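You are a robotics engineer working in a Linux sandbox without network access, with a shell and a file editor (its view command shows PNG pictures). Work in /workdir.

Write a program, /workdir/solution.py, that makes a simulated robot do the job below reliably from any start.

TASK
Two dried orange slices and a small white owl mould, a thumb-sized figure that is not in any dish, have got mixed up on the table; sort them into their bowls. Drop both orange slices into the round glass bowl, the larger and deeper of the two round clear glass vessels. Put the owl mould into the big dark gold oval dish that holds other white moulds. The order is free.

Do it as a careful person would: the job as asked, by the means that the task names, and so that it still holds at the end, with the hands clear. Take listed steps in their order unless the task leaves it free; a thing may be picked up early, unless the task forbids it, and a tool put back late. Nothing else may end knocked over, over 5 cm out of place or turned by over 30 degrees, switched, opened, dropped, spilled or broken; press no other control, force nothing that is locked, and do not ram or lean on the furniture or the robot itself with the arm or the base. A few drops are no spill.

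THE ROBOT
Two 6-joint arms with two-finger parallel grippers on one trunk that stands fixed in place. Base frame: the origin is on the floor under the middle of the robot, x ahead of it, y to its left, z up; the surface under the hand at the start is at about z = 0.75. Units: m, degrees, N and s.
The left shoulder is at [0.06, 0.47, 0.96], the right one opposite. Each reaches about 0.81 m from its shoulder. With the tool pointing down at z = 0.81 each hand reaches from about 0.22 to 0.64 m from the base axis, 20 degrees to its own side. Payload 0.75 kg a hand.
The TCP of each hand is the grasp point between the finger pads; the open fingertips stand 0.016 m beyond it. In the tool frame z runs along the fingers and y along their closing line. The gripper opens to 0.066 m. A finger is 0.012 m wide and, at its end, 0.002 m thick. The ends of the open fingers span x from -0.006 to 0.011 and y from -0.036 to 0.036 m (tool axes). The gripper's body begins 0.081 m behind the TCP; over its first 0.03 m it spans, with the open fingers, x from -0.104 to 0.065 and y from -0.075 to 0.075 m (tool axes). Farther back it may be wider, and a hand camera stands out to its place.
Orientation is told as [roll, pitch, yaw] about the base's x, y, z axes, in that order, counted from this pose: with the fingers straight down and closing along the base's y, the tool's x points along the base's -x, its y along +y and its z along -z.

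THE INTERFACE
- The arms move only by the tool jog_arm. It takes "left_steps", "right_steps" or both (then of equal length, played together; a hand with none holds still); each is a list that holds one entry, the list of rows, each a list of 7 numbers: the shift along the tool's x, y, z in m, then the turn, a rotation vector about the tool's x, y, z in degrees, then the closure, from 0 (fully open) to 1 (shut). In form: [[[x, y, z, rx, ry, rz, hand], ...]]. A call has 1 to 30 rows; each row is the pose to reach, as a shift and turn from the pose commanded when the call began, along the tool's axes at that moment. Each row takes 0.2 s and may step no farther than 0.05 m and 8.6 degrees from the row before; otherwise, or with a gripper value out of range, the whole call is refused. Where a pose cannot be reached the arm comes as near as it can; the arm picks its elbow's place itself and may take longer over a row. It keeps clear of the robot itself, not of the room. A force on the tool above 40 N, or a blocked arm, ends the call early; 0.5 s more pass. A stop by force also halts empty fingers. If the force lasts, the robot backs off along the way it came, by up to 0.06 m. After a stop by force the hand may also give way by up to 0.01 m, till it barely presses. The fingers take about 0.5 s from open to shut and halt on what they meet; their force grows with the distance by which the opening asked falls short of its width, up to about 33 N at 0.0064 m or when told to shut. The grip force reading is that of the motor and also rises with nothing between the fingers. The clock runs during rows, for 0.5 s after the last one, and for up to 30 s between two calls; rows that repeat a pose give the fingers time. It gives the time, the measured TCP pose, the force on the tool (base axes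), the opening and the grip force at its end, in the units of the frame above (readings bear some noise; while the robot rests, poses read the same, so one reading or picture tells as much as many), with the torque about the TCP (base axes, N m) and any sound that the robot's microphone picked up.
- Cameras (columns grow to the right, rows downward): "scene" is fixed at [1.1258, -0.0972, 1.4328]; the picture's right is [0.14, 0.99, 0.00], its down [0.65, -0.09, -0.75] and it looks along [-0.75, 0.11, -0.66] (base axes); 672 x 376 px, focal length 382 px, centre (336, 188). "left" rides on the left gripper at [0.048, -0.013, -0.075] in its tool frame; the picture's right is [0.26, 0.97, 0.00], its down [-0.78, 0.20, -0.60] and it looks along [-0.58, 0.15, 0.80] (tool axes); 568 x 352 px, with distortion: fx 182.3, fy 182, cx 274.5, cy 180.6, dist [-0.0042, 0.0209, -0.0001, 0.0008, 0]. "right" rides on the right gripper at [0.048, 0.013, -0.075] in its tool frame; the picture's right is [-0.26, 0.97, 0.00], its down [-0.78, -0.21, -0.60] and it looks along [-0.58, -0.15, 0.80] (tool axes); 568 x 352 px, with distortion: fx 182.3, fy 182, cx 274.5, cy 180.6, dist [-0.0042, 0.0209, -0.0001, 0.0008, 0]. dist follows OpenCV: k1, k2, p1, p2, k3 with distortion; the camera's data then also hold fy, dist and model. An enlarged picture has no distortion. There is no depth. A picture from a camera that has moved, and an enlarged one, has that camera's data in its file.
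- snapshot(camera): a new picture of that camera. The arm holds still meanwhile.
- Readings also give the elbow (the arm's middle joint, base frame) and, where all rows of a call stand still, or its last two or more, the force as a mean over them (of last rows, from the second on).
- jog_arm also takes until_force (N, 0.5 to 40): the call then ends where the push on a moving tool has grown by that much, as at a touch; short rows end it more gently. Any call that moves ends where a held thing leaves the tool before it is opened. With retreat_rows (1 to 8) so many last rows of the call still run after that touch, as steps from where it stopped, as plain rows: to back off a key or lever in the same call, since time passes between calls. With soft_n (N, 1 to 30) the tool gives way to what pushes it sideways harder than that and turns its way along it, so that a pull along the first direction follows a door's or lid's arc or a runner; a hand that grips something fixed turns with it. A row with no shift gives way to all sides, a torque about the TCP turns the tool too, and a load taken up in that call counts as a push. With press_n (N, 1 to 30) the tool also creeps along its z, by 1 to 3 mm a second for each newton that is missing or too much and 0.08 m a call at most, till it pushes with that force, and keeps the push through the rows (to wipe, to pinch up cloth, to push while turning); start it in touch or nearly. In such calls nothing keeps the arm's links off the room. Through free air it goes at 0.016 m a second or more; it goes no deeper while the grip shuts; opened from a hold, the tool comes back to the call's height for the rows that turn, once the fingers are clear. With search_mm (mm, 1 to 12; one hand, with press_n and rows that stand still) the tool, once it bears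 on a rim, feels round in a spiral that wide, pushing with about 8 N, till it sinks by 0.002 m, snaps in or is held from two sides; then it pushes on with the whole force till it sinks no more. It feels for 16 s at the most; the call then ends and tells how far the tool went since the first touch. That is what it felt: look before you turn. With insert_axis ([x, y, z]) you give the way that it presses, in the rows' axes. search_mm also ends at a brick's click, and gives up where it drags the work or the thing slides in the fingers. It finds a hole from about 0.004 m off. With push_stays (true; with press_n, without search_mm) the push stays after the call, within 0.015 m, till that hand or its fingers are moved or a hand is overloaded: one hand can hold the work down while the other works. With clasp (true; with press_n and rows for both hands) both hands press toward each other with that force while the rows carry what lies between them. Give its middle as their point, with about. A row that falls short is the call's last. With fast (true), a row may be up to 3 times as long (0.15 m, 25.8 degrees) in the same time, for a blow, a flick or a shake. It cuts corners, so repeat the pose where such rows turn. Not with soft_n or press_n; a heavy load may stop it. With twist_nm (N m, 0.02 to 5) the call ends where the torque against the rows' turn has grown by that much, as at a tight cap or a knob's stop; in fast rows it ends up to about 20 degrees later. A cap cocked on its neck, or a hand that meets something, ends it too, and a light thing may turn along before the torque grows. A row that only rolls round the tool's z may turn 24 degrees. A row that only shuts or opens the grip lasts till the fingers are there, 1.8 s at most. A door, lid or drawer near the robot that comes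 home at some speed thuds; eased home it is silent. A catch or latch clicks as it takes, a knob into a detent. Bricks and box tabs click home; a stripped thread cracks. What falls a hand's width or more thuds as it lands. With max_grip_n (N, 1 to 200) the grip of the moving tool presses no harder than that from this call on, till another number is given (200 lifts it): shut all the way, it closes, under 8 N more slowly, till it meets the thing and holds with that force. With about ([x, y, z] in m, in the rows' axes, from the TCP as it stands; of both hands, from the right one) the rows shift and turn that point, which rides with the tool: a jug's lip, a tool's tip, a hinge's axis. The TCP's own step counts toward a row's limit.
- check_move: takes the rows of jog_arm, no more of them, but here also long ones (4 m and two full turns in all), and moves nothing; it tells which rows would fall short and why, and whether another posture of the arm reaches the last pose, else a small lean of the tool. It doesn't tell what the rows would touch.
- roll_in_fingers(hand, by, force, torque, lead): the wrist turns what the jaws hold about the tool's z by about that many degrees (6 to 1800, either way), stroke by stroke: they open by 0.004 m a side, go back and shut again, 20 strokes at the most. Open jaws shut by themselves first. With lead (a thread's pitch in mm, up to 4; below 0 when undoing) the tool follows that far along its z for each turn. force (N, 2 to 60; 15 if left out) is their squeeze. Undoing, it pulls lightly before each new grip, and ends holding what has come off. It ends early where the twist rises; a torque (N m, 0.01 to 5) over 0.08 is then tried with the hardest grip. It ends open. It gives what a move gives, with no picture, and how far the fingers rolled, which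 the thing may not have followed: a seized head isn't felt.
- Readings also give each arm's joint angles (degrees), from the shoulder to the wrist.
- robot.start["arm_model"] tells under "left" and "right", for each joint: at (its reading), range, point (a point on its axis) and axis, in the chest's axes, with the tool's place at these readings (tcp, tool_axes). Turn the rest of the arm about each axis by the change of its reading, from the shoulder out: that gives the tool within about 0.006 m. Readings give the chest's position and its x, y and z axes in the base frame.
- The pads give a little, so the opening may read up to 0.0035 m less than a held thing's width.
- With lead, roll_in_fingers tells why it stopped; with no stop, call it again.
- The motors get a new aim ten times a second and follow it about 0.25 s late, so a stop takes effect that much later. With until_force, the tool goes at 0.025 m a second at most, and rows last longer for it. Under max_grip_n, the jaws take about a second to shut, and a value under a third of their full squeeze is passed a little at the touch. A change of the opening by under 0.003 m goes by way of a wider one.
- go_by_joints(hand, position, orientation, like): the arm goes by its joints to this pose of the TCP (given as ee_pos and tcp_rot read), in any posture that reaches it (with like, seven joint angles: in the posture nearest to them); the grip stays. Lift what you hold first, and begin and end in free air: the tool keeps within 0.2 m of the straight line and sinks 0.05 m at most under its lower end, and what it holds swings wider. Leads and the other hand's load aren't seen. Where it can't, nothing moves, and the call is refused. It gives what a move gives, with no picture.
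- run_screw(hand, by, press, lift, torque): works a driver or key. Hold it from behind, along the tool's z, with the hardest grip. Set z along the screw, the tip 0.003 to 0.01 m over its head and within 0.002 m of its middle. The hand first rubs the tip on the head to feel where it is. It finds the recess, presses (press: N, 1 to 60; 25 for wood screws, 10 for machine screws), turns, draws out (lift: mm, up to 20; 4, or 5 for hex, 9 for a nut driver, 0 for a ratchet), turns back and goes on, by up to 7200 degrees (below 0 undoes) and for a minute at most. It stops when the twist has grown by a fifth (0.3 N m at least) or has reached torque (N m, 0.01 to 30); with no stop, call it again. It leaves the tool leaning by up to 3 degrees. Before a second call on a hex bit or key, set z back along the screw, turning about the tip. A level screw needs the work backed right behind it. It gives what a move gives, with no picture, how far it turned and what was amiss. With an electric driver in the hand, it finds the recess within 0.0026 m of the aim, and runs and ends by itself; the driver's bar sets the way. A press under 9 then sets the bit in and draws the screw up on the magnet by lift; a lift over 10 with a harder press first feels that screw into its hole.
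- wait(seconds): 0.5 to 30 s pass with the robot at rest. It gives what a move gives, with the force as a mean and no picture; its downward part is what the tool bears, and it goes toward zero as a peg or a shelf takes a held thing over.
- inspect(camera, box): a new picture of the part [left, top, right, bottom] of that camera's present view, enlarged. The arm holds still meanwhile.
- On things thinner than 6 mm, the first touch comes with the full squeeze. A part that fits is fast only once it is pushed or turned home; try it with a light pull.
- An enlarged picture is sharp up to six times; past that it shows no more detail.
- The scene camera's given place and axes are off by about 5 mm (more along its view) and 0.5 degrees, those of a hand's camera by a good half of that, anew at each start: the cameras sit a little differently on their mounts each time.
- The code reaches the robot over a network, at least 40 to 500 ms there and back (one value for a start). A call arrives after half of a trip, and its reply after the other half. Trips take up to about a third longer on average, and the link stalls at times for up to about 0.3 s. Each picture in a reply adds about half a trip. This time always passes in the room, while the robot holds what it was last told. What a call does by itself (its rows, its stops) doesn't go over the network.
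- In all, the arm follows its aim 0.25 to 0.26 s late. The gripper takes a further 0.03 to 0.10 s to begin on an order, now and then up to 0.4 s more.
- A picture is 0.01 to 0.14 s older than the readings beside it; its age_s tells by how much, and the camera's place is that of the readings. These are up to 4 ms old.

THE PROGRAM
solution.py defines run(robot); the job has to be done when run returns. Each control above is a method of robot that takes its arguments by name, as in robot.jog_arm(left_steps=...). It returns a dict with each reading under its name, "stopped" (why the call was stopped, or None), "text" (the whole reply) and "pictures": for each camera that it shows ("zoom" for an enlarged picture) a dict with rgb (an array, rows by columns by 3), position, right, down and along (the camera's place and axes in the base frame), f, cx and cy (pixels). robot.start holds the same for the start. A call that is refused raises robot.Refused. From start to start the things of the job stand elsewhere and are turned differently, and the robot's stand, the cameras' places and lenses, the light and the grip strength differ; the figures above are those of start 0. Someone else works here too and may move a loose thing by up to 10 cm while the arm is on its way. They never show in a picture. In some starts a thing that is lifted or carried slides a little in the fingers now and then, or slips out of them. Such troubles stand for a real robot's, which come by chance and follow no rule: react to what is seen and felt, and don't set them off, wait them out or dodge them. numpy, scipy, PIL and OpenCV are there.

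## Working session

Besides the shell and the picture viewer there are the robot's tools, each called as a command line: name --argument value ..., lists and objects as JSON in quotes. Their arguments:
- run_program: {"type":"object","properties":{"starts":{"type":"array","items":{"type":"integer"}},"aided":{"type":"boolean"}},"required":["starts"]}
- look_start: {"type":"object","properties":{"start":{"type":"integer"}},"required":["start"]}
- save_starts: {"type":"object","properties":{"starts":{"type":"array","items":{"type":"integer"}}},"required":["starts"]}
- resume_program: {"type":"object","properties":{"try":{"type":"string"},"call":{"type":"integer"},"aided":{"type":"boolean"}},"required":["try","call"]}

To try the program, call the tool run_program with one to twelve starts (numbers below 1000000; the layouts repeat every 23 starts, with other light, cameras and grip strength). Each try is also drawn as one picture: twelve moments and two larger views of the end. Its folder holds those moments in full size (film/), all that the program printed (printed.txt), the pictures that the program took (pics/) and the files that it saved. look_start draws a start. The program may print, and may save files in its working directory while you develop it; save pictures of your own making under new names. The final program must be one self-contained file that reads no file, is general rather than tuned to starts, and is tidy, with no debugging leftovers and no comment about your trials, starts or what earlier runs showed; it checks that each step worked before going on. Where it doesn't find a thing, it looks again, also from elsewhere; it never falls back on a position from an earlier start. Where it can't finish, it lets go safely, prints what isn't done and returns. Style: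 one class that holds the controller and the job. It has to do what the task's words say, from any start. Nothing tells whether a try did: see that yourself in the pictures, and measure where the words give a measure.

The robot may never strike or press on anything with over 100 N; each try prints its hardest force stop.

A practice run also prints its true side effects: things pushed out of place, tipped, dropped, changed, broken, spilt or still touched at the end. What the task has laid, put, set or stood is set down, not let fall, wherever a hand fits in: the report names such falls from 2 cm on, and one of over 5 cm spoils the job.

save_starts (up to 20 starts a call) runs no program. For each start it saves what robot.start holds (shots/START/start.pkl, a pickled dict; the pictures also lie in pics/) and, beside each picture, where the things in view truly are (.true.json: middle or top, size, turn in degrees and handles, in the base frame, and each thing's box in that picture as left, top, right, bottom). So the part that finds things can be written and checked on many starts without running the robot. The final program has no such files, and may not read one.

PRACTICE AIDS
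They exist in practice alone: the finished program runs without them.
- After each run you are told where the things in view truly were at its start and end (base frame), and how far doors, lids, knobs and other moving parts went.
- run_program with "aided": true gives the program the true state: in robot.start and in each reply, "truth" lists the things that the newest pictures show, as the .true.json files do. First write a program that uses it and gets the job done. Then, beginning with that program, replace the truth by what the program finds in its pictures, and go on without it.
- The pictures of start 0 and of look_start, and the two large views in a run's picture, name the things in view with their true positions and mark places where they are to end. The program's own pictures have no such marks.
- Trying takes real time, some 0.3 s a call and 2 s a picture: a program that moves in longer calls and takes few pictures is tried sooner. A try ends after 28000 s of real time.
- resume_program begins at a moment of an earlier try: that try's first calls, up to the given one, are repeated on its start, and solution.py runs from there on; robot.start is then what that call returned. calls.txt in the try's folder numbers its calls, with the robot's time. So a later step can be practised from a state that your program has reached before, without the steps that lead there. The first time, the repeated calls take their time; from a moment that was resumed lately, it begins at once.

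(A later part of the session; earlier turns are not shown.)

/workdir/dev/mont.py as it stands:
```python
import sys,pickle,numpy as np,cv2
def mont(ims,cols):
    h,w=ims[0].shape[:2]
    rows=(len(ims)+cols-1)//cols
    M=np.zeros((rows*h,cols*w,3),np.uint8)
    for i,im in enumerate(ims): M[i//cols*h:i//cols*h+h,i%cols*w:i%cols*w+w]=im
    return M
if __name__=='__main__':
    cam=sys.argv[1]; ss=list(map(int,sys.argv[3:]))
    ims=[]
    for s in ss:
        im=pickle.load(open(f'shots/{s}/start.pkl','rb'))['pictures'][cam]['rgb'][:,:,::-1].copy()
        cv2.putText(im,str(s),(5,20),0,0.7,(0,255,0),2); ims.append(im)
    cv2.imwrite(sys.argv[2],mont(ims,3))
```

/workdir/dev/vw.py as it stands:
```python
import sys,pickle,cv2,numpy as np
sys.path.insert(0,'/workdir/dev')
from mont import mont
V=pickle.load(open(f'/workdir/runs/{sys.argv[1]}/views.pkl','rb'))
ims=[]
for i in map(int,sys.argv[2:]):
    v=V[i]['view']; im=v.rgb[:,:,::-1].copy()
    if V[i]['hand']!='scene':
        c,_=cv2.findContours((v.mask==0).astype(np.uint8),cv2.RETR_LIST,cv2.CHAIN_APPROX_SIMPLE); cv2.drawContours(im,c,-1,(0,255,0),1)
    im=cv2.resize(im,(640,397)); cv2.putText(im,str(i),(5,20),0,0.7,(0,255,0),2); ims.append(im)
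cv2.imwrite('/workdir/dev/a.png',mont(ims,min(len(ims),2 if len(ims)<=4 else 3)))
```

run_program --starts '[1,4,7,8]'

```text
start 1: the program ran to its end; ended at 221 s after 141 calls; force stops 0; side effects: none; picture: runs/013_start1/film.png
truly, at the start (base frame, m): owl mould middle [0.32, 0.044, 0.779], turned -65.0 degrees; oval dish middle [0.589, 0.283, 0.77], turned -55.0 degrees; dried orange slice middle [0.461, -0.041, 0.753], turned -137.0 degrees; round glass bowl middle [0.611, -0.209, 0.787], turned 141.0 degrees; dried orange slice middle [0.385, -0.028, 0.753], turned 78.0 degrees; fragrance bottle cap middle [0.469, 0.191, 0.806], turned -53.0 degrees; paper cup middle [0.497, 0.128, 0.796], turned 153.0 degrees; fragrance bottle middle [0.469, 0.191, 0.78], turned -53.0 degrees; paper towel middle [0.231, 0.223, 0.751], its own corners [[0.233, 0.068, 0.754], [0.387, 0.219, 0.753], [0.229, 0.378, 0.757], [0.075, 0.228, 0.754]], 100% lying open; paper towel middle [0.23, 0.238, 0.75], its own corners [[0.289, 0.094, 0.75], [0.371, 0.303, 0.75], [0.171, 0.382, 0.752], [0.089, 0.173, 0.748]], 100% lying open; square glass middle [0.537, 0.042, 0.78], turned -48.0 degrees; place mat middle [0.55, -0.017, 0.751], turned -45.0 degrees; pipette middle [0.588, -0.031, 0.758], turned 78.0 degrees; long candle wick middle [0.6, 0.082, 0.757], turned -40.0 degrees; wooden wick holder middle [0.575, -0.012, 0.752], turned 83.0 degrees; leaf mould middle [0.631, 0.228, 0.755], turned -5.0 degrees
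truly, at the end (base frame, m): owl mould middle [0.554, 0.262, 0.779], turned 17.0 degrees; oval dish middle [0.589, 0.283, 0.77], turned -55.0 degrees; dried orange slice middle [0.611, -0.202, 0.757], turned -19.0 degrees; round glass bowl middle [0.613, -0.205, 0.787], turned 140.0 degrees; dried orange slice middle [0.609, -0.209, 0.761], turned 34.0 degrees; paper towel middle [0.23, 0.238, 0.75], its own corners [[0.289, 0.094, 0.75], [0.371, 0.303, 0.75], [0.171, 0.382, 0.752], [0.089, 0.173, 0.748]], 100% lying open; paper towel middle [0.231, 0.223, 0.751], its own corners [[0.233, 0.068, 0.754], [0.387, 0.219, 0.753], [0.229, 0.378, 0.757], [0.075, 0.228, 0.754]], 100% lying open; place mat middle [0.001, 0.494, 0.751], turned -45.0 degrees; fragrance bottle cap middle [0.476, 0.197, 0.806], turned -54.0 degrees; fragrance bottle middle [0.476, 0.197, 0.78], turned -54.0 degrees; chocolate bar mould middle [0.346, 0.499, 0.753], turned -25.0 degrees

start 4: the program ran to its end; ended at 1427 s after 785 calls; force stops 0; side effects: none; picture: runs/013_start4/film.png
truly, at the start (base frame, m): owl mould middle [0.221, 0.149, 0.779], turned -122.0 degrees; oval dish middle [0.567, 0.134, 0.77], turned -100.0 degrees; dried orange slice middle [0.292, 0.024, 0.753], turned 173.0 degrees; round glass bowl middle [0.276, -0.228, 0.787], turned -83.0 degrees; dried orange slice middle [0.23, -0.133, 0.753], turned -99.0 degrees; paper cup middle [0.392, 0.089, 0.796], turned 108.0 degrees; fragrance bottle cap middle [0.417, 0.154, 0.806], turned -98.0 degrees; taper candle middle [0.563, -0.103, 0.962], turned -90.0 degrees; fragrance bottle middle [0.417, 0.154, 0.78], turned -98.0 degrees; square glass middle [0.359, 0.0, 0.78],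 turned -93.0 degrees; pipette middle [0.344, -0.088, 0.758], turned 33.0 degrees; long candle wick middle [0.432, -0.016, 0.757], turned -85.0 degrees; wooden wick holder middle [0.348, -0.065, 0.752], turned 38.0 degrees; place mat middle [0.327, -0.051, 0.751], turned -90.0 degrees; leaf mould middle [0.558, 0.065, 0.755], turned -50.0 degrees; candlestick middle [0.563, -0.103, 0.818], turned -60.0 degrees
truly, at the end (base frame, m): owl mould middle [0.533, 0.163, 0.779], turned -155.0 degrees; oval dish middle [0.567, 0.135, 0.77], turned -99.0 degrees; dried orange slice middle [0.343, 0.055, 0.753], turned 169.0 degrees; round glass bowl middle [0.281, -0.212, 0.787], turned -84.0 degrees; dried orange slice middle [0.279, -0.209, 0.757], turned -70.0 degrees; paper towel middle [0.271, 0.344, 0.751], its own corners [[0.162, 0.233, 0.754], [0.378, 0.231, 0.753], [0.38, 0.455, 0.757], [0.164, 0.458, 0.754]], 100% lying open; paper towel middle [0.281, 0.355, 0.75], its own corners [[0.221, 0.212, 0.75], [0.427, 0.302, 0.75], [0.341, 0.499, 0.752], [0.135, 0.409, 0.748]], 100% lying open; fragrance bottle cap middle [0.427, 0.169, 0.806], turned -99.0 degrees; pipette middle [0.35, -0.072, 0.758], turned 32.0 degrees; paper cup middle [0.401, 0.104, 0.796], turned 107.0 degrees; tealight glass middle [0.403, -0.34, 0.764], turned -90.0 degrees; fragrance bottle middle [0.427, 0.169, 0.78], turned -99.0 degrees; place mat middle [0.335, -0.033, 0.751], turned -91.0 degrees; wooden wick holder middle [0.356, -0.051, 0.752], turned 35.0 degrees; square glass middle [0.371, 0.009, 0.78], turned -88.0 degrees
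Looking again: something is in the way under the hand
Looking again: the slice is not between the fingers
Looking again: the slice is not between the fingers
Looking again: the right arm was stopped: stopped in row 4 (right hand): the held thing left the tool; the commanded pose is now the measured one
Looking again: the right arm was stopped: stopped in row 3 (right hand): the held thing left the tool; the commanded pose is now the measured one
Looking again: the slice is not between the fingers
Looking again: the left arm was stopped: stopped in row 3 (left hand): the held thing left the tool; the commanded pose is now the measured one
Looking again: the left arm was stopped: stopped in row 4 (left hand): the held thing left the tool; the commanded pose is now the measured one
Looking again: the slice is not between the fingers
Looking again: the slice is not between the fingers
Looking again: the slice is not between the fingers
Looking again: the left arm was stopped: stopped in row 4 (left hand): the held thing left the tool; the commanded pose is now the measured one
Looking again: the right arm was stopped: stopped in row 4 (right hand): the held thing left the tool; the commanded pose is now the measured one
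Looking again: no hand can take the slice to its place
Not done: 1 slice not seen to go into the bowl.

start 7: the program ran to its end; ended at 306 s after 177 calls; force stops 0; side effects: none; picture: runs/013_start7/film.png
truly, at the start (base frame, m): owl mould middle [0.397, 0.167, 0.779], turned 157.0 degrees; oval dish middle [0.667, 0.184, 0.77], turned -100.0 degrees; dried orange slice middle [0.303, 0.203, 0.753], turned 26.0 degrees; round glass bowl middle [0.342, -0.161, 0.787], turned 177.0 degrees; dried orange slice middle [0.299, -0.048, 0.753], turned -105.0 degrees; pipette middle [0.444, -0.038, 0.758], turned 33.0 degrees; place mat middle [0.427, -0.001, 0.751], turned -90.0 degrees; wooden wick holder middle [0.448, -0.015, 0.752], turned 38.0 degrees; square glass middle [0.46, 0.05, 0.78], turned -93.0 degrees; fragrance bottle cap middle [0.517, 0.204, 0.806], turned -98.0 degrees; paper cup middle [0.492, 0.139, 0.796], turned 108.0 degrees; fragrance bottle middle [0.517, 0.204, 0.78], turned -98.0 degrees; taper candle middle [0.663, -0.053, 0.962], turned -90.0 degrees; paper towel middle [0.371, 0.394, 0.751], its own corners [[0.262, 0.283, 0.754], [0.478, 0.281, 0.753], [0.48, 0.505, 0.757], [0.264, 0.508, 0.754]], 100% lying open; paper towel middle [0.381, 0.405, 0.75], its own corners [[0.321, 0.262, 0.75], [0.527, 0.352, 0.75], [0.441, 0.549, 0.752], [0.235, 0.459, 0.748]], 100% lying open; long candle wick middle [0.532, 0.034, 0.757], turned -85.0 degrees
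truly, at the end (base frame, m): owl mould middle [0.645, 0.209, 0.779], turned 178.0 degrees; oval dish middle [0.667, 0.184, 0.77], turned -100.0 degrees; dried orange slice middle [0.346, -0.158, 0.757], turned 7.0 degrees; round glass bowl middle [0.345, -0.159, 0.787], turned 176.0 degrees; dried orange slice middle [0.345, -0.153, 0.761], turned -140.0 degrees; paper towel middle [0.371, 0.394, 0.751], its own corners [[0.262, 0.283, 0.754], [0.478, 0.281, 0.753], [0.48, 0.505, 0.757], [0.264, 0.508, 0.754]], 100% lying open; paper towel middle [0.381, 0.405, 0.75], its own corners [[0.321, 0.262, 0.75], [0.527, 0.352, 0.75], [0.441, 0.549, 0.752], [0.235, 0.459, 0.748]], 100% lying open
Looking again: the right arm was stopped: stopped in row 6 (right hand): the held thing left the tool; the commanded pose is now the measured one

start 8: the program ran to its end; ended at 506 s after 223 calls; force stops 0; side effects: none; picture: runs/013_start8/film.png
truly, at the start (base frame, m): owl mould middle [0.517, 0.24, 0.778], turned -58.0 degrees; oval dish middle [0.717, 0.184, 0.77], turned -100.0 degrees; dried orange slice middle [0.457, 0.184, 0.753], turned 27.0 degrees; round glass bowl middle [0.408, -0.156, 0.787], turned 78.0 degrees; dried orange slice middle [0.359, -0.049, 0.753], turned 170.0 degrees; pipette middle [0.494, -0.038, 0.758], turned 33.0 degrees; place mat middle [0.477, -0.001, 0.751], turned -90.0 degrees; wooden wick holder middle [0.498, -0.015, 0.752], turned 38.0 degrees; square glass middle [0.51, 0.05, 0.78], turned -93.0 degrees; tealight glass middle [0.553, -0.29, 0.764], turned -90.0 degrees; paper cup middle [0.542, 0.139, 0.796], turned 108.0 degrees; taper candle middle [0.713, -0.053, 0.962], turned -90.0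 degrees; long candle wick middle [0.582, 0.034, 0.757], turned -85.0 degrees; fragrance bottle cap middle [0.567, 0.204, 0.806], turned -98.0 degrees; fragrance bottle middle [0.567, 0.204, 0.78], turned -98.0 degrees; paper towel middle [0.421, 0.394, 0.751], its own corners [[0.312, 0.283, 0.754], [0.528, 0.281, 0.753], [0.53, 0.505, 0.757], [0.314, 0.508, 0.754]], 100% lying open
truly, at the end (base frame, m): owl mould middle [0.708, 0.238, 0.779], turned -45.0 degrees; oval dish middle [0.717, 0.184, 0.77], turned -100.0 degrees; dried orange slice middle [0.415, -0.152, 0.757], turned 92.0 degrees; round glass bowl middle [0.413, -0.154, 0.787], turned 78.0 degrees; dried orange slice middle [0.415, -0.152, 0.761], turned 112.0 degrees; paper towel middle [0.421, 0.394, 0.751], its own corners [[0.312, 0.283, 0.754], [0.528, 0.281, 0.753], [0.53, 0.505, 0.757], [0.314, 0.508, 0.754]], 100% lying open
```

```bash
cd /workdir; grep "PLAN\|touch\|grip\|!! [cts]\|hold\|MOVED" runs/013_start4/dev_log.txt | grep -v "!! settle" | cut -c1-190 | head -90
```

```text
[ 27   37.3] PLAN standing_owl(219,144 y0 s1.58) left  pos[218.5 143.5 778. ] lean0 gap9 cost2.5 head-4 -> pos[532. 176. 778.] lean0 gap12 cost1.5 head-32 cpu1.0
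[ 36   82.2]   grip 0.015 w27.8 f14.4
[ 36   82.2]   hold w27.8 f14.4
[ 37   84.0]   hold w25.1 f14.3
[ 39   91.4]   hold w25.1 f14.2
[ 43   91.4]   spot dish(558,114 y73 s1.33) MOVED dish(558,114 y73 s1.10) dish(600,144 y151 s0.71)
[ 44   93.9]   hold w25.1 f14.8
[ 50   97.6]   hold w24.5 f14.8
[ 56  104.8]   !! touch_down RuntimeError('something is in the way under the hand') [0.0245, 0.066]
[ 58  112.5]   hold w24.5 f14.7
[ 61  115.4]   hold w24.5 f14.6
[ 69  125.4]   !! touch_down RuntimeError('something is in the way under the hand') [0.026, 0.066]
[ 70  127.7]   grip 0.04 w40.2 f0.1
[ 98  169.5] PLAN standing_owl(216,138 y0 s1.57) left  pos[215.5 137.5 778. ] lean0 gap9 cost2.5 head3 -> pos[526.  165.5 778. ] lean0 gap12 cost1.6 head-24 cpu1.0
[110  212.7]   grip 0.015 w27.5 f14.8
[110  212.7]   hold w27.5 f14.8
[111  214.5]   hold w27.5 f14.8
[113  222.6]   hold w26.9 f14.4
[119  225.9]   hold w26.9 f15.2
[129  237.4]   touch [526.  165.5 777.1] miss[ 1.2 -0.9 -0.1] rot[-0.1 -0.7 -0.2] F[11.2 -7.2  2. ] w26.2
[130  239.1]   grip 0.0402 w40.4 f0.0
[142  247.7] PLAN small_slice(231,-140 y0 s1.60) right  pos[ 230.5 -140.   767. ] lean0 gap0 cost10.1 head18 -> pos[ 275.8 -234.   843. ] lean0 gap22 cost0.3 head48 cpu0.5
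[157  271.8]   touch [ 230.5 -140.   767. ] miss[-0.4  0.9 -0.5] rot[ 0.1 -0.  -0.3] F[ 0.4 -2.3  3.4] w54.6
[158  275.6]   grip 0.028 w32.0 f2.6
[158  275.6]   hold w32.0 f2.6
[159  277.5]   hold w32.0 f2.9
[160  281.6]   hold w31.6 f3.0
[165  287.3]   hold w31.6 f3.4
[166  289.1]   grip 0.0456 w45.7 f0.0
[178  295.3] PLAN large_slice(291,21 y0 s1.51) right  pos[288.9  21.1 767.9] lean12 gap16 cost1.3 head-3 -> pos[ 273.9 -228.4  843. ] lean0 gap22 cost0.3 head48 cpu0.2
[195  325.4]   touch [287.9  21.1 767.9] miss[0.4 2.4 0.5] rot[ 0.5 -0.4  0.3] F[ -5.6 -14.8   3.6] w54.0
[196  328.6]   grip 0.028 w28.1 f0.0
[196  328.6]   !! check_hold RuntimeError('the slice is not between the fingers') [0.0404, 0.0281]
[197  330.3]   grip 0.0421 w42.1 f0.0
[227  377.2] PLAN large_slice(307,26 y0 s1.83) right  pos[303.4  26.1 768.1] lean18 gap12 cost2.1 head-11 -> pos[ 274.2 -223.5  843. ] lean0 gap22 cost0.3 head49 cpu0.3
[245  418.9]   touch [302.9  26.6 768.1] miss[0.3 2.7 0.9] rot[ 0.2 -0.3  0.3] F[1.7 4.7 1.6] w54.6
[246  423.7]   grip 0.028 w29.2 f1.7
[246  423.7]   !! check_hold RuntimeError('the slice is not between the fingers') [0.0404, 0.0292]
[247  425.4]   grip 0.0432 w43.2 f0.2
[277  473.3] PLAN large_slice(310,32 y0 s1.88) right  pos[307.   33.5 768.1] lean18 gap12 cost2.3 head-19 -> pos[ 274.2 -221.3  843. ] lean0 gap22 cost0.3 head49 cpu0.2
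[293  514.3]   touch [307.   33.5 768.1] miss[1.4 2.6 2.1] rot[ 0.4 -0.4  0.5] F[ -5.1 -13.1   4.8] w54.4
[294  517.8]   grip 0.028 w32.4 f3.7
[294  517.8]   hold w32.4 f3.7
[296  521.8]   !! check_hold RuntimeError('the slice is not between the fingers') [0.0404, 0.0279]
[296  521.8]   !! travel RuntimeError('the slice is not between the fingers') [0.0404, 0.0279]
[297  524.0]   grip 0.0419 w42.0 f0.1
[327  571.9] PLAN large_slice(314,40 y0 s1.90) right  pos[309.3  40.4 768.1] lean24 gap12 cost2.4 head-11 -> pos[ 276.1 -214.9  843. ] lean0 gap22 cost0.3 head50 cpu0.2
[344  613.1]   touch [309.3  39.9 768.1] miss[2.1 2.7 3.9] rot[ 0.3 -0.2 -0.1] F[ 2.1  8.  -0.6] w54.0
[345  616.1]   grip 0.028 w30.8 f3.5
[345  616.1]   hold w30.8 f3.5
[347  619.8]   !! check_hold RuntimeError('the slice is not between the fingers') [0.0404, 0.0274]
[347  619.8]   !! travel RuntimeError('the slice is not between the fingers') [0.0404, 0.0274]
[348  621.6]   grip 0.0414 w41.6 f0.2
[378  669.4] PLAN large_slice(318,44 y0 s1.85) right  pos[314.4  45.1 768.1] lean18 gap9 cost3.2 head-12 -> pos[ 276.5 -214.5  843. ] lean0 gap22 cost0.3 head50 cpu0.2
[396  711.1]   touch [314.4  44.6 768.1] miss[0.9 2.8 1.4] rot[ 0.7 -0.1 -0.2] F[ -6.8 -16.3   1.3] w53.6
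[397  714.5]   grip 0.028 w28.9 f0.3
[397  714.5]   !! check_hold RuntimeError('the slice is not between the fingers') [0.0404, 0.0289]
[398  717.1]   grip 0.0429 w43.2 f0.1
[428  765.5] PLAN large_slice(323,57 y0 s1.90) left relay pos[318.7  59.  768.1] lean24 gap12 cost2.0 head-28 -> pos[302.1 -37.7 768.1] lean24 gap9 cost3.1 head-4 cpu0.6
[444  801.0]   touch [318.7  58.5 768.1] miss[ 2.8 -1.7 -1.6] rot[-0.1 -1.  -0.6] F[-0.2  1.9  1. ] w54.3
[445  804.2]   grip 0.028 w34.3 f4.1
[445  804.2]   hold w34.3 f4.1
[447  807.6]   grip 0.0427 w42.6 f0.0
[475  848.7] PLAN large_slice(325,54 y0 s1.94) left relay pos[320.7  56.  768.1] lean24 gap9 cost2.9 head-28 -> pos[303.4 -39.7 768.1] lean24 gap9 cost3.1 head-4 cpu0.6
[488  880.2]   touch [320.7  55.5 768.1] miss[ 1.3 -2.1 -1.7] rot[-0.3 -0.4  0.1] F[-2.4  3.7  3.2] w53.5
[489  883.3]   grip 0.028 w33.9 f4.4
[489  883.3]   hold w33.9 f4.4
[491  887.3]   !! check_hold RuntimeError('the slice is not between the fingers') [0.0278, 0.0432]
[491  887.3]   !! travel RuntimeError('the slice is not between the fingers') [0.0278, 0.0432]
[492  890.1]   grip 0.0418 w41.4 f0.0
[520  931.0] PLAN large_slice(323,53 y0 s1.93) right  pos[318.8  53.4 768.1] lean24 gap3 cost7.5 head-12 -> pos[ 276.5 -214.9  843. ] lean0 gap22 cost0.3 head50 cpu0.2
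[537  971.8]   touch [318.8  53.4 768.1] miss[0.3 1.2 1.6] rot[ 0.1 -0.5  0.4] F[ 0.6 -0.6  3. ] w54.3
[538  975.2]   grip 0.028 w32.3 f3.7
[538  975.2]   hold w32.3 f3.7
[539  977.6]   !! check_hold RuntimeError('the slice is not between the fingers') [0.0414, 0.028]
[540  979.3]   grip 0.042 w42.2 f0.1
[570 1027.5] PLAN large_slice(328,56 y0 s1.92) right  pos[323.3  56.4 768.1] lean24 gap0 cost11.5 head-12 -> pos[ 276.9 -212.6  843. ] lean0 gap22 cost0.3 head50 cpu0.5
[588 1068.0]   touch [323.3  55.9 768.1] miss[0.6 1.7 1.8] rot[ 0.2 -0.4  0. ] F[ -7.9 -23.9   3.1] w54.0
[589 1071.2]   grip 0.028 w29.4 f2.0
[589 1071.2]   !! check_hold RuntimeError('the slice is not between the fingers') [0.0414, 0.0294]
[590 1073.4]   grip 0.0434 w43.3 f0.0
[620 1121.6] PLAN large_slice(332,58 y0 s1.84) left relay pos[327.7  60.4 767.9] lean30 gap3 cost7.1 head-27 -> pos[307.6 -37.  767.9] lean30 gap6 cost6.0 head4 cpu0.4
[638 1159.2]   touch [322.7  62.9 767.9] miss[ 0.5 -1.  -3.4] rot[-0.3 -0.3  0. ] F[-2.   4.9  0.8] w53.8
[639 1162.4]   grip 0.028 w30.0 f2.6
[639 1162.4]   hold w30.0 f2.6
[640 1164.2]   !! check_hold RuntimeError('the slice is not between the fingers') [0.0281, 0.0433]
[641 1166.0]   grip 0.0421 w42.2 f0.1
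[669 1207.2] PLAN large_slice(332,55 y0 s1.87) left relay pos[327.2  57.4 767.9] lean30 gap3 cost7.1 head-27 -> pos[307.4 -38.4 767.9] lean30 gap9 cost3.5 head-3 cpu0.5
[684 1242.4]   touch [321.2  59.9 767.9] miss[ 2.5 -5.2 -3. ] rot[-1.1 -0.2  0.1] F[-4.3  8.4  4.9] w53.9
[685 1245.2]   grip 0.028 w35.3 f2.7
```

```bash
cd /workdir && sed -n '/^\[ 27.*STOCK/,/^\[ 70/p;/^\[178.*PLAN/,/^\[197/p' runs/013_start4/dev_log.txt | cut -c1-250; grep -n "view" runs/013_start4/dev_log.txt | sed -n 1,8p | cut -c1-100
```

```text
[ 27   37.3] STOCK {'owl': 1, 'slice': 2} standing_owl(219,144 y0 s1.58) large_slice(288,21 y0 s1.93) small_slice(228,-134 y0 s1.78) | candle(559,-106 y0 s1.66) cup(388,85 y0 s1.53) bottle(413,148 y0 s1.37) square_glass(354,-2 y-2 s1.62) tealight_gla
[ 27   37.3] PLAN standing_owl(219,144 y0 s1.58) left  pos[218.5 143.5 778. ] lean0 gap9 cost2.5 head-4 -> pos[532. 176. 778.] lean0 gap12 cost1.5 head-32 cpu1.0
[ 28   71.9]  travel left [218.5 143.5 918. ] miss[ 1.6 -2.   1.5] rot[-0.6 -0.4  0.2] F[-5.1  9.2  1. ] w51.8 cpu0.1
[ 29   71.9]   view 7 left n 77 err [ 5.5  0.1 -9.3] [ 1.6 -1.4  0.4] cpu0.3
[ 29   71.9]   spot standing_owl(218,144 y0 s1.58)  standing_owl(218,144 y0 s1.36)
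[ 30   74.5]  travel left [218.  143.5 838. ] miss[-3.   1.4 -3.1] rot[ 0.4  0.5 -0.3] F[-0.4 -2.1  5.9] w51.8 cpu0.0
[ 31   74.5]   view 8 left n 67 err [ 4.7  1.  -8.3] [ 1.3 -1.4 -0.2] cpu0.3
[ 31   74.5]   spot standing_owl(218,144 y0 s1.58)  standing_owl(218,144 y0 s1.35)
[ 32   76.3]   settle [217.5 144.  826. ] miss[ 0.  -1.8  1. ] rot[-0.4 -0.1 -0.4] F[-4.3  8.   3.8] w51.8
[ 33   76.3]   view 9 left n 70 err [ 4.3  0.7 -7.5] [ 1.5 -1.3 -0.1] cpu0.3
[ 33   76.3]   spot standing_owl(218,144 y0 s1.58)  standing_owl(218,144 y0 s1.37)
[ 34   78.2]   settle [217.5 144.  800. ] miss[ 1.  -0.8  2.1] rot[0.2 0.1 0.1] F[-0.2 -2.3  6.7] w51.8
[ 35   79.8]   settle [217.5 144.  778. ] miss[ 0.4  1.1 -1.6] rot[ 0.1 -0.1  0.2] F[ 0.8 -1.1  6.1] w51.8
[ 36   82.2]   grip 0.015 w27.8 f14.4
[ 36   82.2]   hold w27.8 f14.4
[ 37   84.0]   hold w25.1 f14.3
[ 39   91.4]   hold w25.1 f14.2
[ 39   91.4]  travel left [532. 176. 833.] miss[-0.8  0.5 -5.7] rot[0.5 0.4 0.2] F[-5.5  4.3  3.9] w25.1 cpu0.1
[ 43   91.4]   spot dish(558,114 y73 s1.33) MOVED dish(558,114 y73 s1.10) dish(600,144 y151 s0.71)
[ 44   93.9]   hold w25.1 f14.8
[ 44   93.9]  travel left [536.5 164.  833. ] miss[ 0.   0.  -1.3] rot[-0.  -0.3  0.2] F[-20.7  12.8  -0.2] w25.1 cpu0.0
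[ 48   93.9]   spot dish(558,113 y71 s1.33)  dish(558,113 y71 s0.98) dish(608,161 y176 s0.66)
[ 49   96.3]   settle [536.5 164.  815.6] miss[-0.2  0.2 -2.6] rot[ 0.2  0.  -0.2] F[-9.5  5.6  1.7] w24.5
[ 50   97.6]   settle [536.5 164.  799.6] miss[-0.2 -0.6  1.4] rot[-0.  -0.2 -0.1] F[ 2.9 -2.   5.6] w24.5
[ 50   97.6]   hold w24.5 f14.8
[ 56  104.8]   !! touch_down RuntimeError('something is in the way under the hand') [0.0245, 0.066]
[ 58  112.5]   hold w24.5 f14.7
[ 58  112.5]  travel left [216.6 146.9 825.6] miss[-0.4  0.5 -4.5] rot[0.6 0.2 0.1] F[ 1.1 -1.3  5.9] w24.5 cpu0.1
[ 59  112.5]   view 12 left n 61 err [ 3.4  0.3 -7.1] [ 1.7 -1.9  0.1] cpu0.3
[ 60  114.0]   settle [216.6 146.9 815.6] miss[-1.9 -1.1 -0.1] rot[ 0.   0.  -0.2] F[-0.8 -2.1  6. ] w24.5
[ 61  115.4]   settle [216.6 146.9 799.6] miss[0.4 0.8 1.1] rot[-0.2 -0.2 -0.1] F[ 0.1 -2.   5.9] w24.5
[ 61  115.4]   hold w24.5 f14.6
[ 69  125.4]   !! touch_down RuntimeError('something is in the way under the hand') [0.026, 0.066]
[ 70  127.7]   grip 0.04 w40.2 f0.1
[178  295.3] PLAN large_slice(291,21 y0 s1.51) right  pos[288.9  21.1 767.9] lean12 gap16 cost1.3 head-3 -> pos[ 273.9 -228.4  843. ] lean0 gap22 cost0.3 head48 cpu0.2
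[179  304.7]  travel left [ 270.  520. 1080.] miss[-0.2 -0.6  4.1] rot[ 0.1 -0.9 -0.2] F[-6.8 -2.2 -4.7] w40.4 cpu0.0
[181  310.3]  travel right [259.8  22.5 904.8] miss[-1.2  1.2 -0.4] rot[0.1 0.  0.3] F[ -6.8 -21.9  -2.7] w53.7 cpu0.0
[182  310.3]   view 31 right n 104 err [-1.1 -0.6 -3.8] [-0.4 -3.3  0. ] cpu0.4
[182  310.3]   spot large_slice(290,21 y0 s1.51)  large_slice(290,21 y0 s1.61)
[183  313.0]  travel right [287.9  21.1 812.9] miss[ 0.9 -1.6 -2.4] rot[ 0.1 -0.2 -0. ] F[0.7 3.6 5.2] w53.7 cpu0.0
[184  313.0]   view 32 right n 107 err [-1.1 -1.4 -2.4] [-0.3 -3.1  0.6] cpu0.2
[184  313.0]   spot large_slice(290,21 y0 s1.51)  large_slice(290,21 y0 s1.63)
[186  316.1]   settle [287.9  21.1 783.9] miss[ 1.3  1.  -0.9] rot[ 0.2 -0.1 -0.1] F[ 8.4 19.4 -4.9] w53.7
[187  316.1]   view 33 right n 63 err [-1.1 -1.5 -2.2] [-0.3 -3.3  0.7] cpu0.2
[187  316.1]   spot large_slice(290,21 y0 s1.51)  large_slice(290,21 y0 s1.62)
[195  325.4]   touch [287.9  21.1 767.9] miss[0.4 2.4 0.5] rot[ 0.5 -0.4  0.3] F[ -5.6 -14.8   3.6] w54.0
[196  328.6]   grip 0.028 w28.1 f0.0
[196  328.6]   !! check_hold RuntimeError('the slice is not between the fingers') [0.0404, 0.0281]
[197  330.3]   grip 0.0421 w42.1 f0.0
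10:[ 27   37.3]   view 1 left n 46 err [  9.2 -13.  -16.8] [3.4 0.5 1.9] cpu0.4
11:[ 27   37.3]   view 2 left n 57 err [ 3.7 -2.3 -9.9] [ 1.2 -1.8  1.4] cpu0.4
12:[ 27   37.3]   view 3 left n 100 err [  6.   -1.4 -11.2] [ 1.4 -1.5  0.9] cpu0.4
13:[ 27   37.3]   view 4 right n 139 err [ 9.2  6.  -1.1] [-2.5 -0.7 -0.2] cpu0.4
14:[ 27   37.3]   view 5 right n 101 err [-2.2  2.8 -5.8] [-0.3 -3.4 -0.6] cpu0.4
15:[ 27   37.3]   view 6 right n 139 err [ 1.9  3.3 -3.4] [-1.  -3.  -0.2] cpu0.4
19:[ 29   71.9]   view 7 left n 77 err [ 5.5  0.1 -9.3] [ 1.6 -1.4  0.4] cpu0.3
22:[ 31   74.5]   view 8 left n 67 err [ 4.7  1.  -8.3] [ 1.3 -1.4 -0.2] cpu0.3
```

```bash
cd /workdir && cat > solution.py <<'EOF'
import numpy as np, cv2
def run(robot):
    ims=[]
    def pic(tag,s):
        z=robot.inspect(camera='right',box=[190,60,380,178])
        im=z['pictures']['zoom']['rgb'][:,:,::-1].copy(); cv2.putText(im,tag,(5,20),0,0.7,(0,255,0),2); ims.append(im)
        t=[(q['centre'],q['tilt']) for q in z.get('truth',[]) if 'slice' in q['name']]
        print(tag,s['right_ee_pos'],s['right_gripper_width'],s['right_gripper_force'],t[:1])
    pic('0',robot.start)
    for w in (46,42,38,34,28):
        s=robot.jog_arm(right_steps=[[[0,0,0,0,0,0,1-w/66]]*3],max_grip_n=5)
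        pic(str(w),s)
    while len(ims)%3: ims.append(ims[0]*0)
    cv2.imwrite('m.png',np.vstack([np.hstack(ims[i:i+3]) for i in range(0,len(ims),3)]))
EOF
```

```text
(no output)
```

resume_program --try "013_start4" --call 195 --aided true

```text
start 4: the program ran to its end; ended at 334 s after 11 calls; force stops 0; side effects: orange slice is still touched; picture: runs/014_start4/film.png
truly, at the start (base frame, m): owl mould middle [0.221, 0.149, 0.779], turned -122.0 degrees; oval dish middle [0.567, 0.134, 0.77], turned -100.0 degrees; dried orange slice middle [0.292, 0.024, 0.753], turned 173.0 degrees; round glass bowl middle [0.276, -0.228, 0.787], turned -83.0 degrees; dried orange slice middle [0.23, -0.133, 0.753], turned -99.0 degrees; paper cup middle [0.392, 0.089, 0.796], turned 108.0 degrees; fragrance bottle cap middle [0.417, 0.154, 0.806], turned -98.0 degrees; taper candle middle [0.563, -0.103, 0.962], turned -90.0 degrees; fragrance bottle middle [0.417, 0.154, 0.78], turned -98.0 degrees; square glass middle [0.359, 0.0, 0.78], turned -93.0 degrees; pipette middle [0.344, -0.088, 0.758], turned 33.0 degrees; long candle wick middle [0.432, -0.016, 0.757], turned -85.0 degrees; wooden wick holder middle [0.348, -0.065, 0.752], turned 38.0 degrees; place mat middle [0.327, -0.051, 0.751], turned -90.0 degrees; leaf mould middle [0.558, 0.065, 0.755], turned -50.0 degrees; candlestick middle [0.563, -0.103, 0.818], turned -60.0 degrees
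truly, at the end (base frame, m): owl mould middle [0.532, 0.163, 0.779], turned -155.0 degrees; oval dish middle [0.565, 0.135, 0.77], turned -100.0 degrees; dried orange slice middle [0.296, 0.03, 0.755], turned 174.0 degrees; round glass bowl middle [0.277, -0.225, 0.787], turned -83.0 degrees; square glass middle [0.362, 0.003, 0.78], turned -93.0 degrees; place mat middle [0.329, -0.048, 0.751], turned -91.0 degrees; wooden wick holder middle [0.35, -0.063, 0.752], turned 38.0 degrees; paper cup middle [0.395, 0.091, 0.796], turned 108.0 degrees; pipette middle [0.346, -0.086, 0.758], turned 33.0 degrees; long candle wick middle [0.434, -0.014, 0.757], turned -85.0 degrees; fragrance bottle middle [0.42, 0.156, 0.78], turned -98.0 degrees; fragrance bottle cap middle [0.42, 0.156, 0.806], turned -98.0 degrees; leaf mould middle [0.556, 0.066, 0.755], turned -50.0 degrees; candlestick middle [0.563, -0.103, 0.818], turned -60.0 degrees; small block mould middle [0.583, 0.125, 0.765], turned -14.0 degrees; paper towel middle [0.271, 0.344, 0.751], its own corners [[0.162, 0.233, 0.754], [0.378, 0.231, 0.753], [0.38, 0.455, 0.757], [0.164, 0.458, 0.754]], 100% lying open
0 [0.2892, 0.0252, 0.7705] 0.0541 1.5 [([0.294, 0.025, 0.753], 0)]
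46 [0.2888, 0.0257, 0.7708] 0.047 0.0 [([0.295, 0.027, 0.753], 0)]
42 [0.2893, 0.0265, 0.7708] 0.0438 0.1 [([0.295, 0.029, 0.753], 0)]
38 [0.2893, 0.0265, 0.7716] 0.0376 0.6 [([0.295, 0.03, 0.755], 4)]
34 [0.2897, 0.0267, 0.7723] 0.0348 2.2 [([0.295, 0.03, 0.755], 5)]
28 [0.2899, 0.027, 0.7721] 0.034 3.7 [([0.296, 0.03, 0.755], 5)]
```

View /workdir/runs/014_start4/m.png

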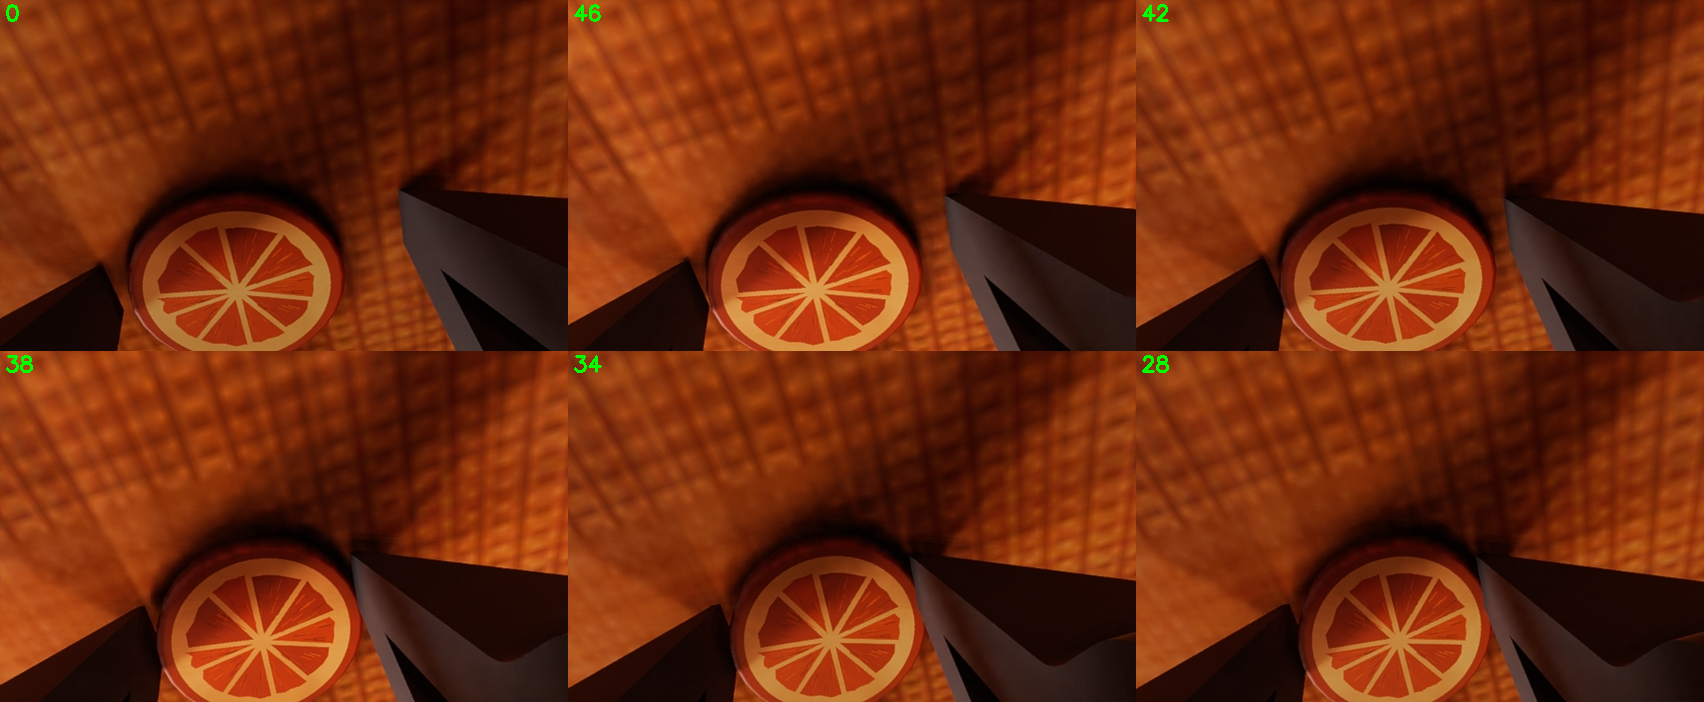

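```bash
cd /workdir; python3 dev/vw.py 013_start4 9 12 33 10; head -c 300 solution.py
```

```text
import numpy as np, cv2
def run(robot):
    ims=[]
    def pic(tag,s):
        z=robot.inspect(camera='right',box=[190,60,380,178])
        im=z['pictures']['zoom']['rgb'][:,:,::-1].copy(); cv2.putText(im,tag,(5,20),0,0.7,(0,255,0),2); ims.append(im)
        t=[(q['centre'],q['tilt']) for q in z.get
```

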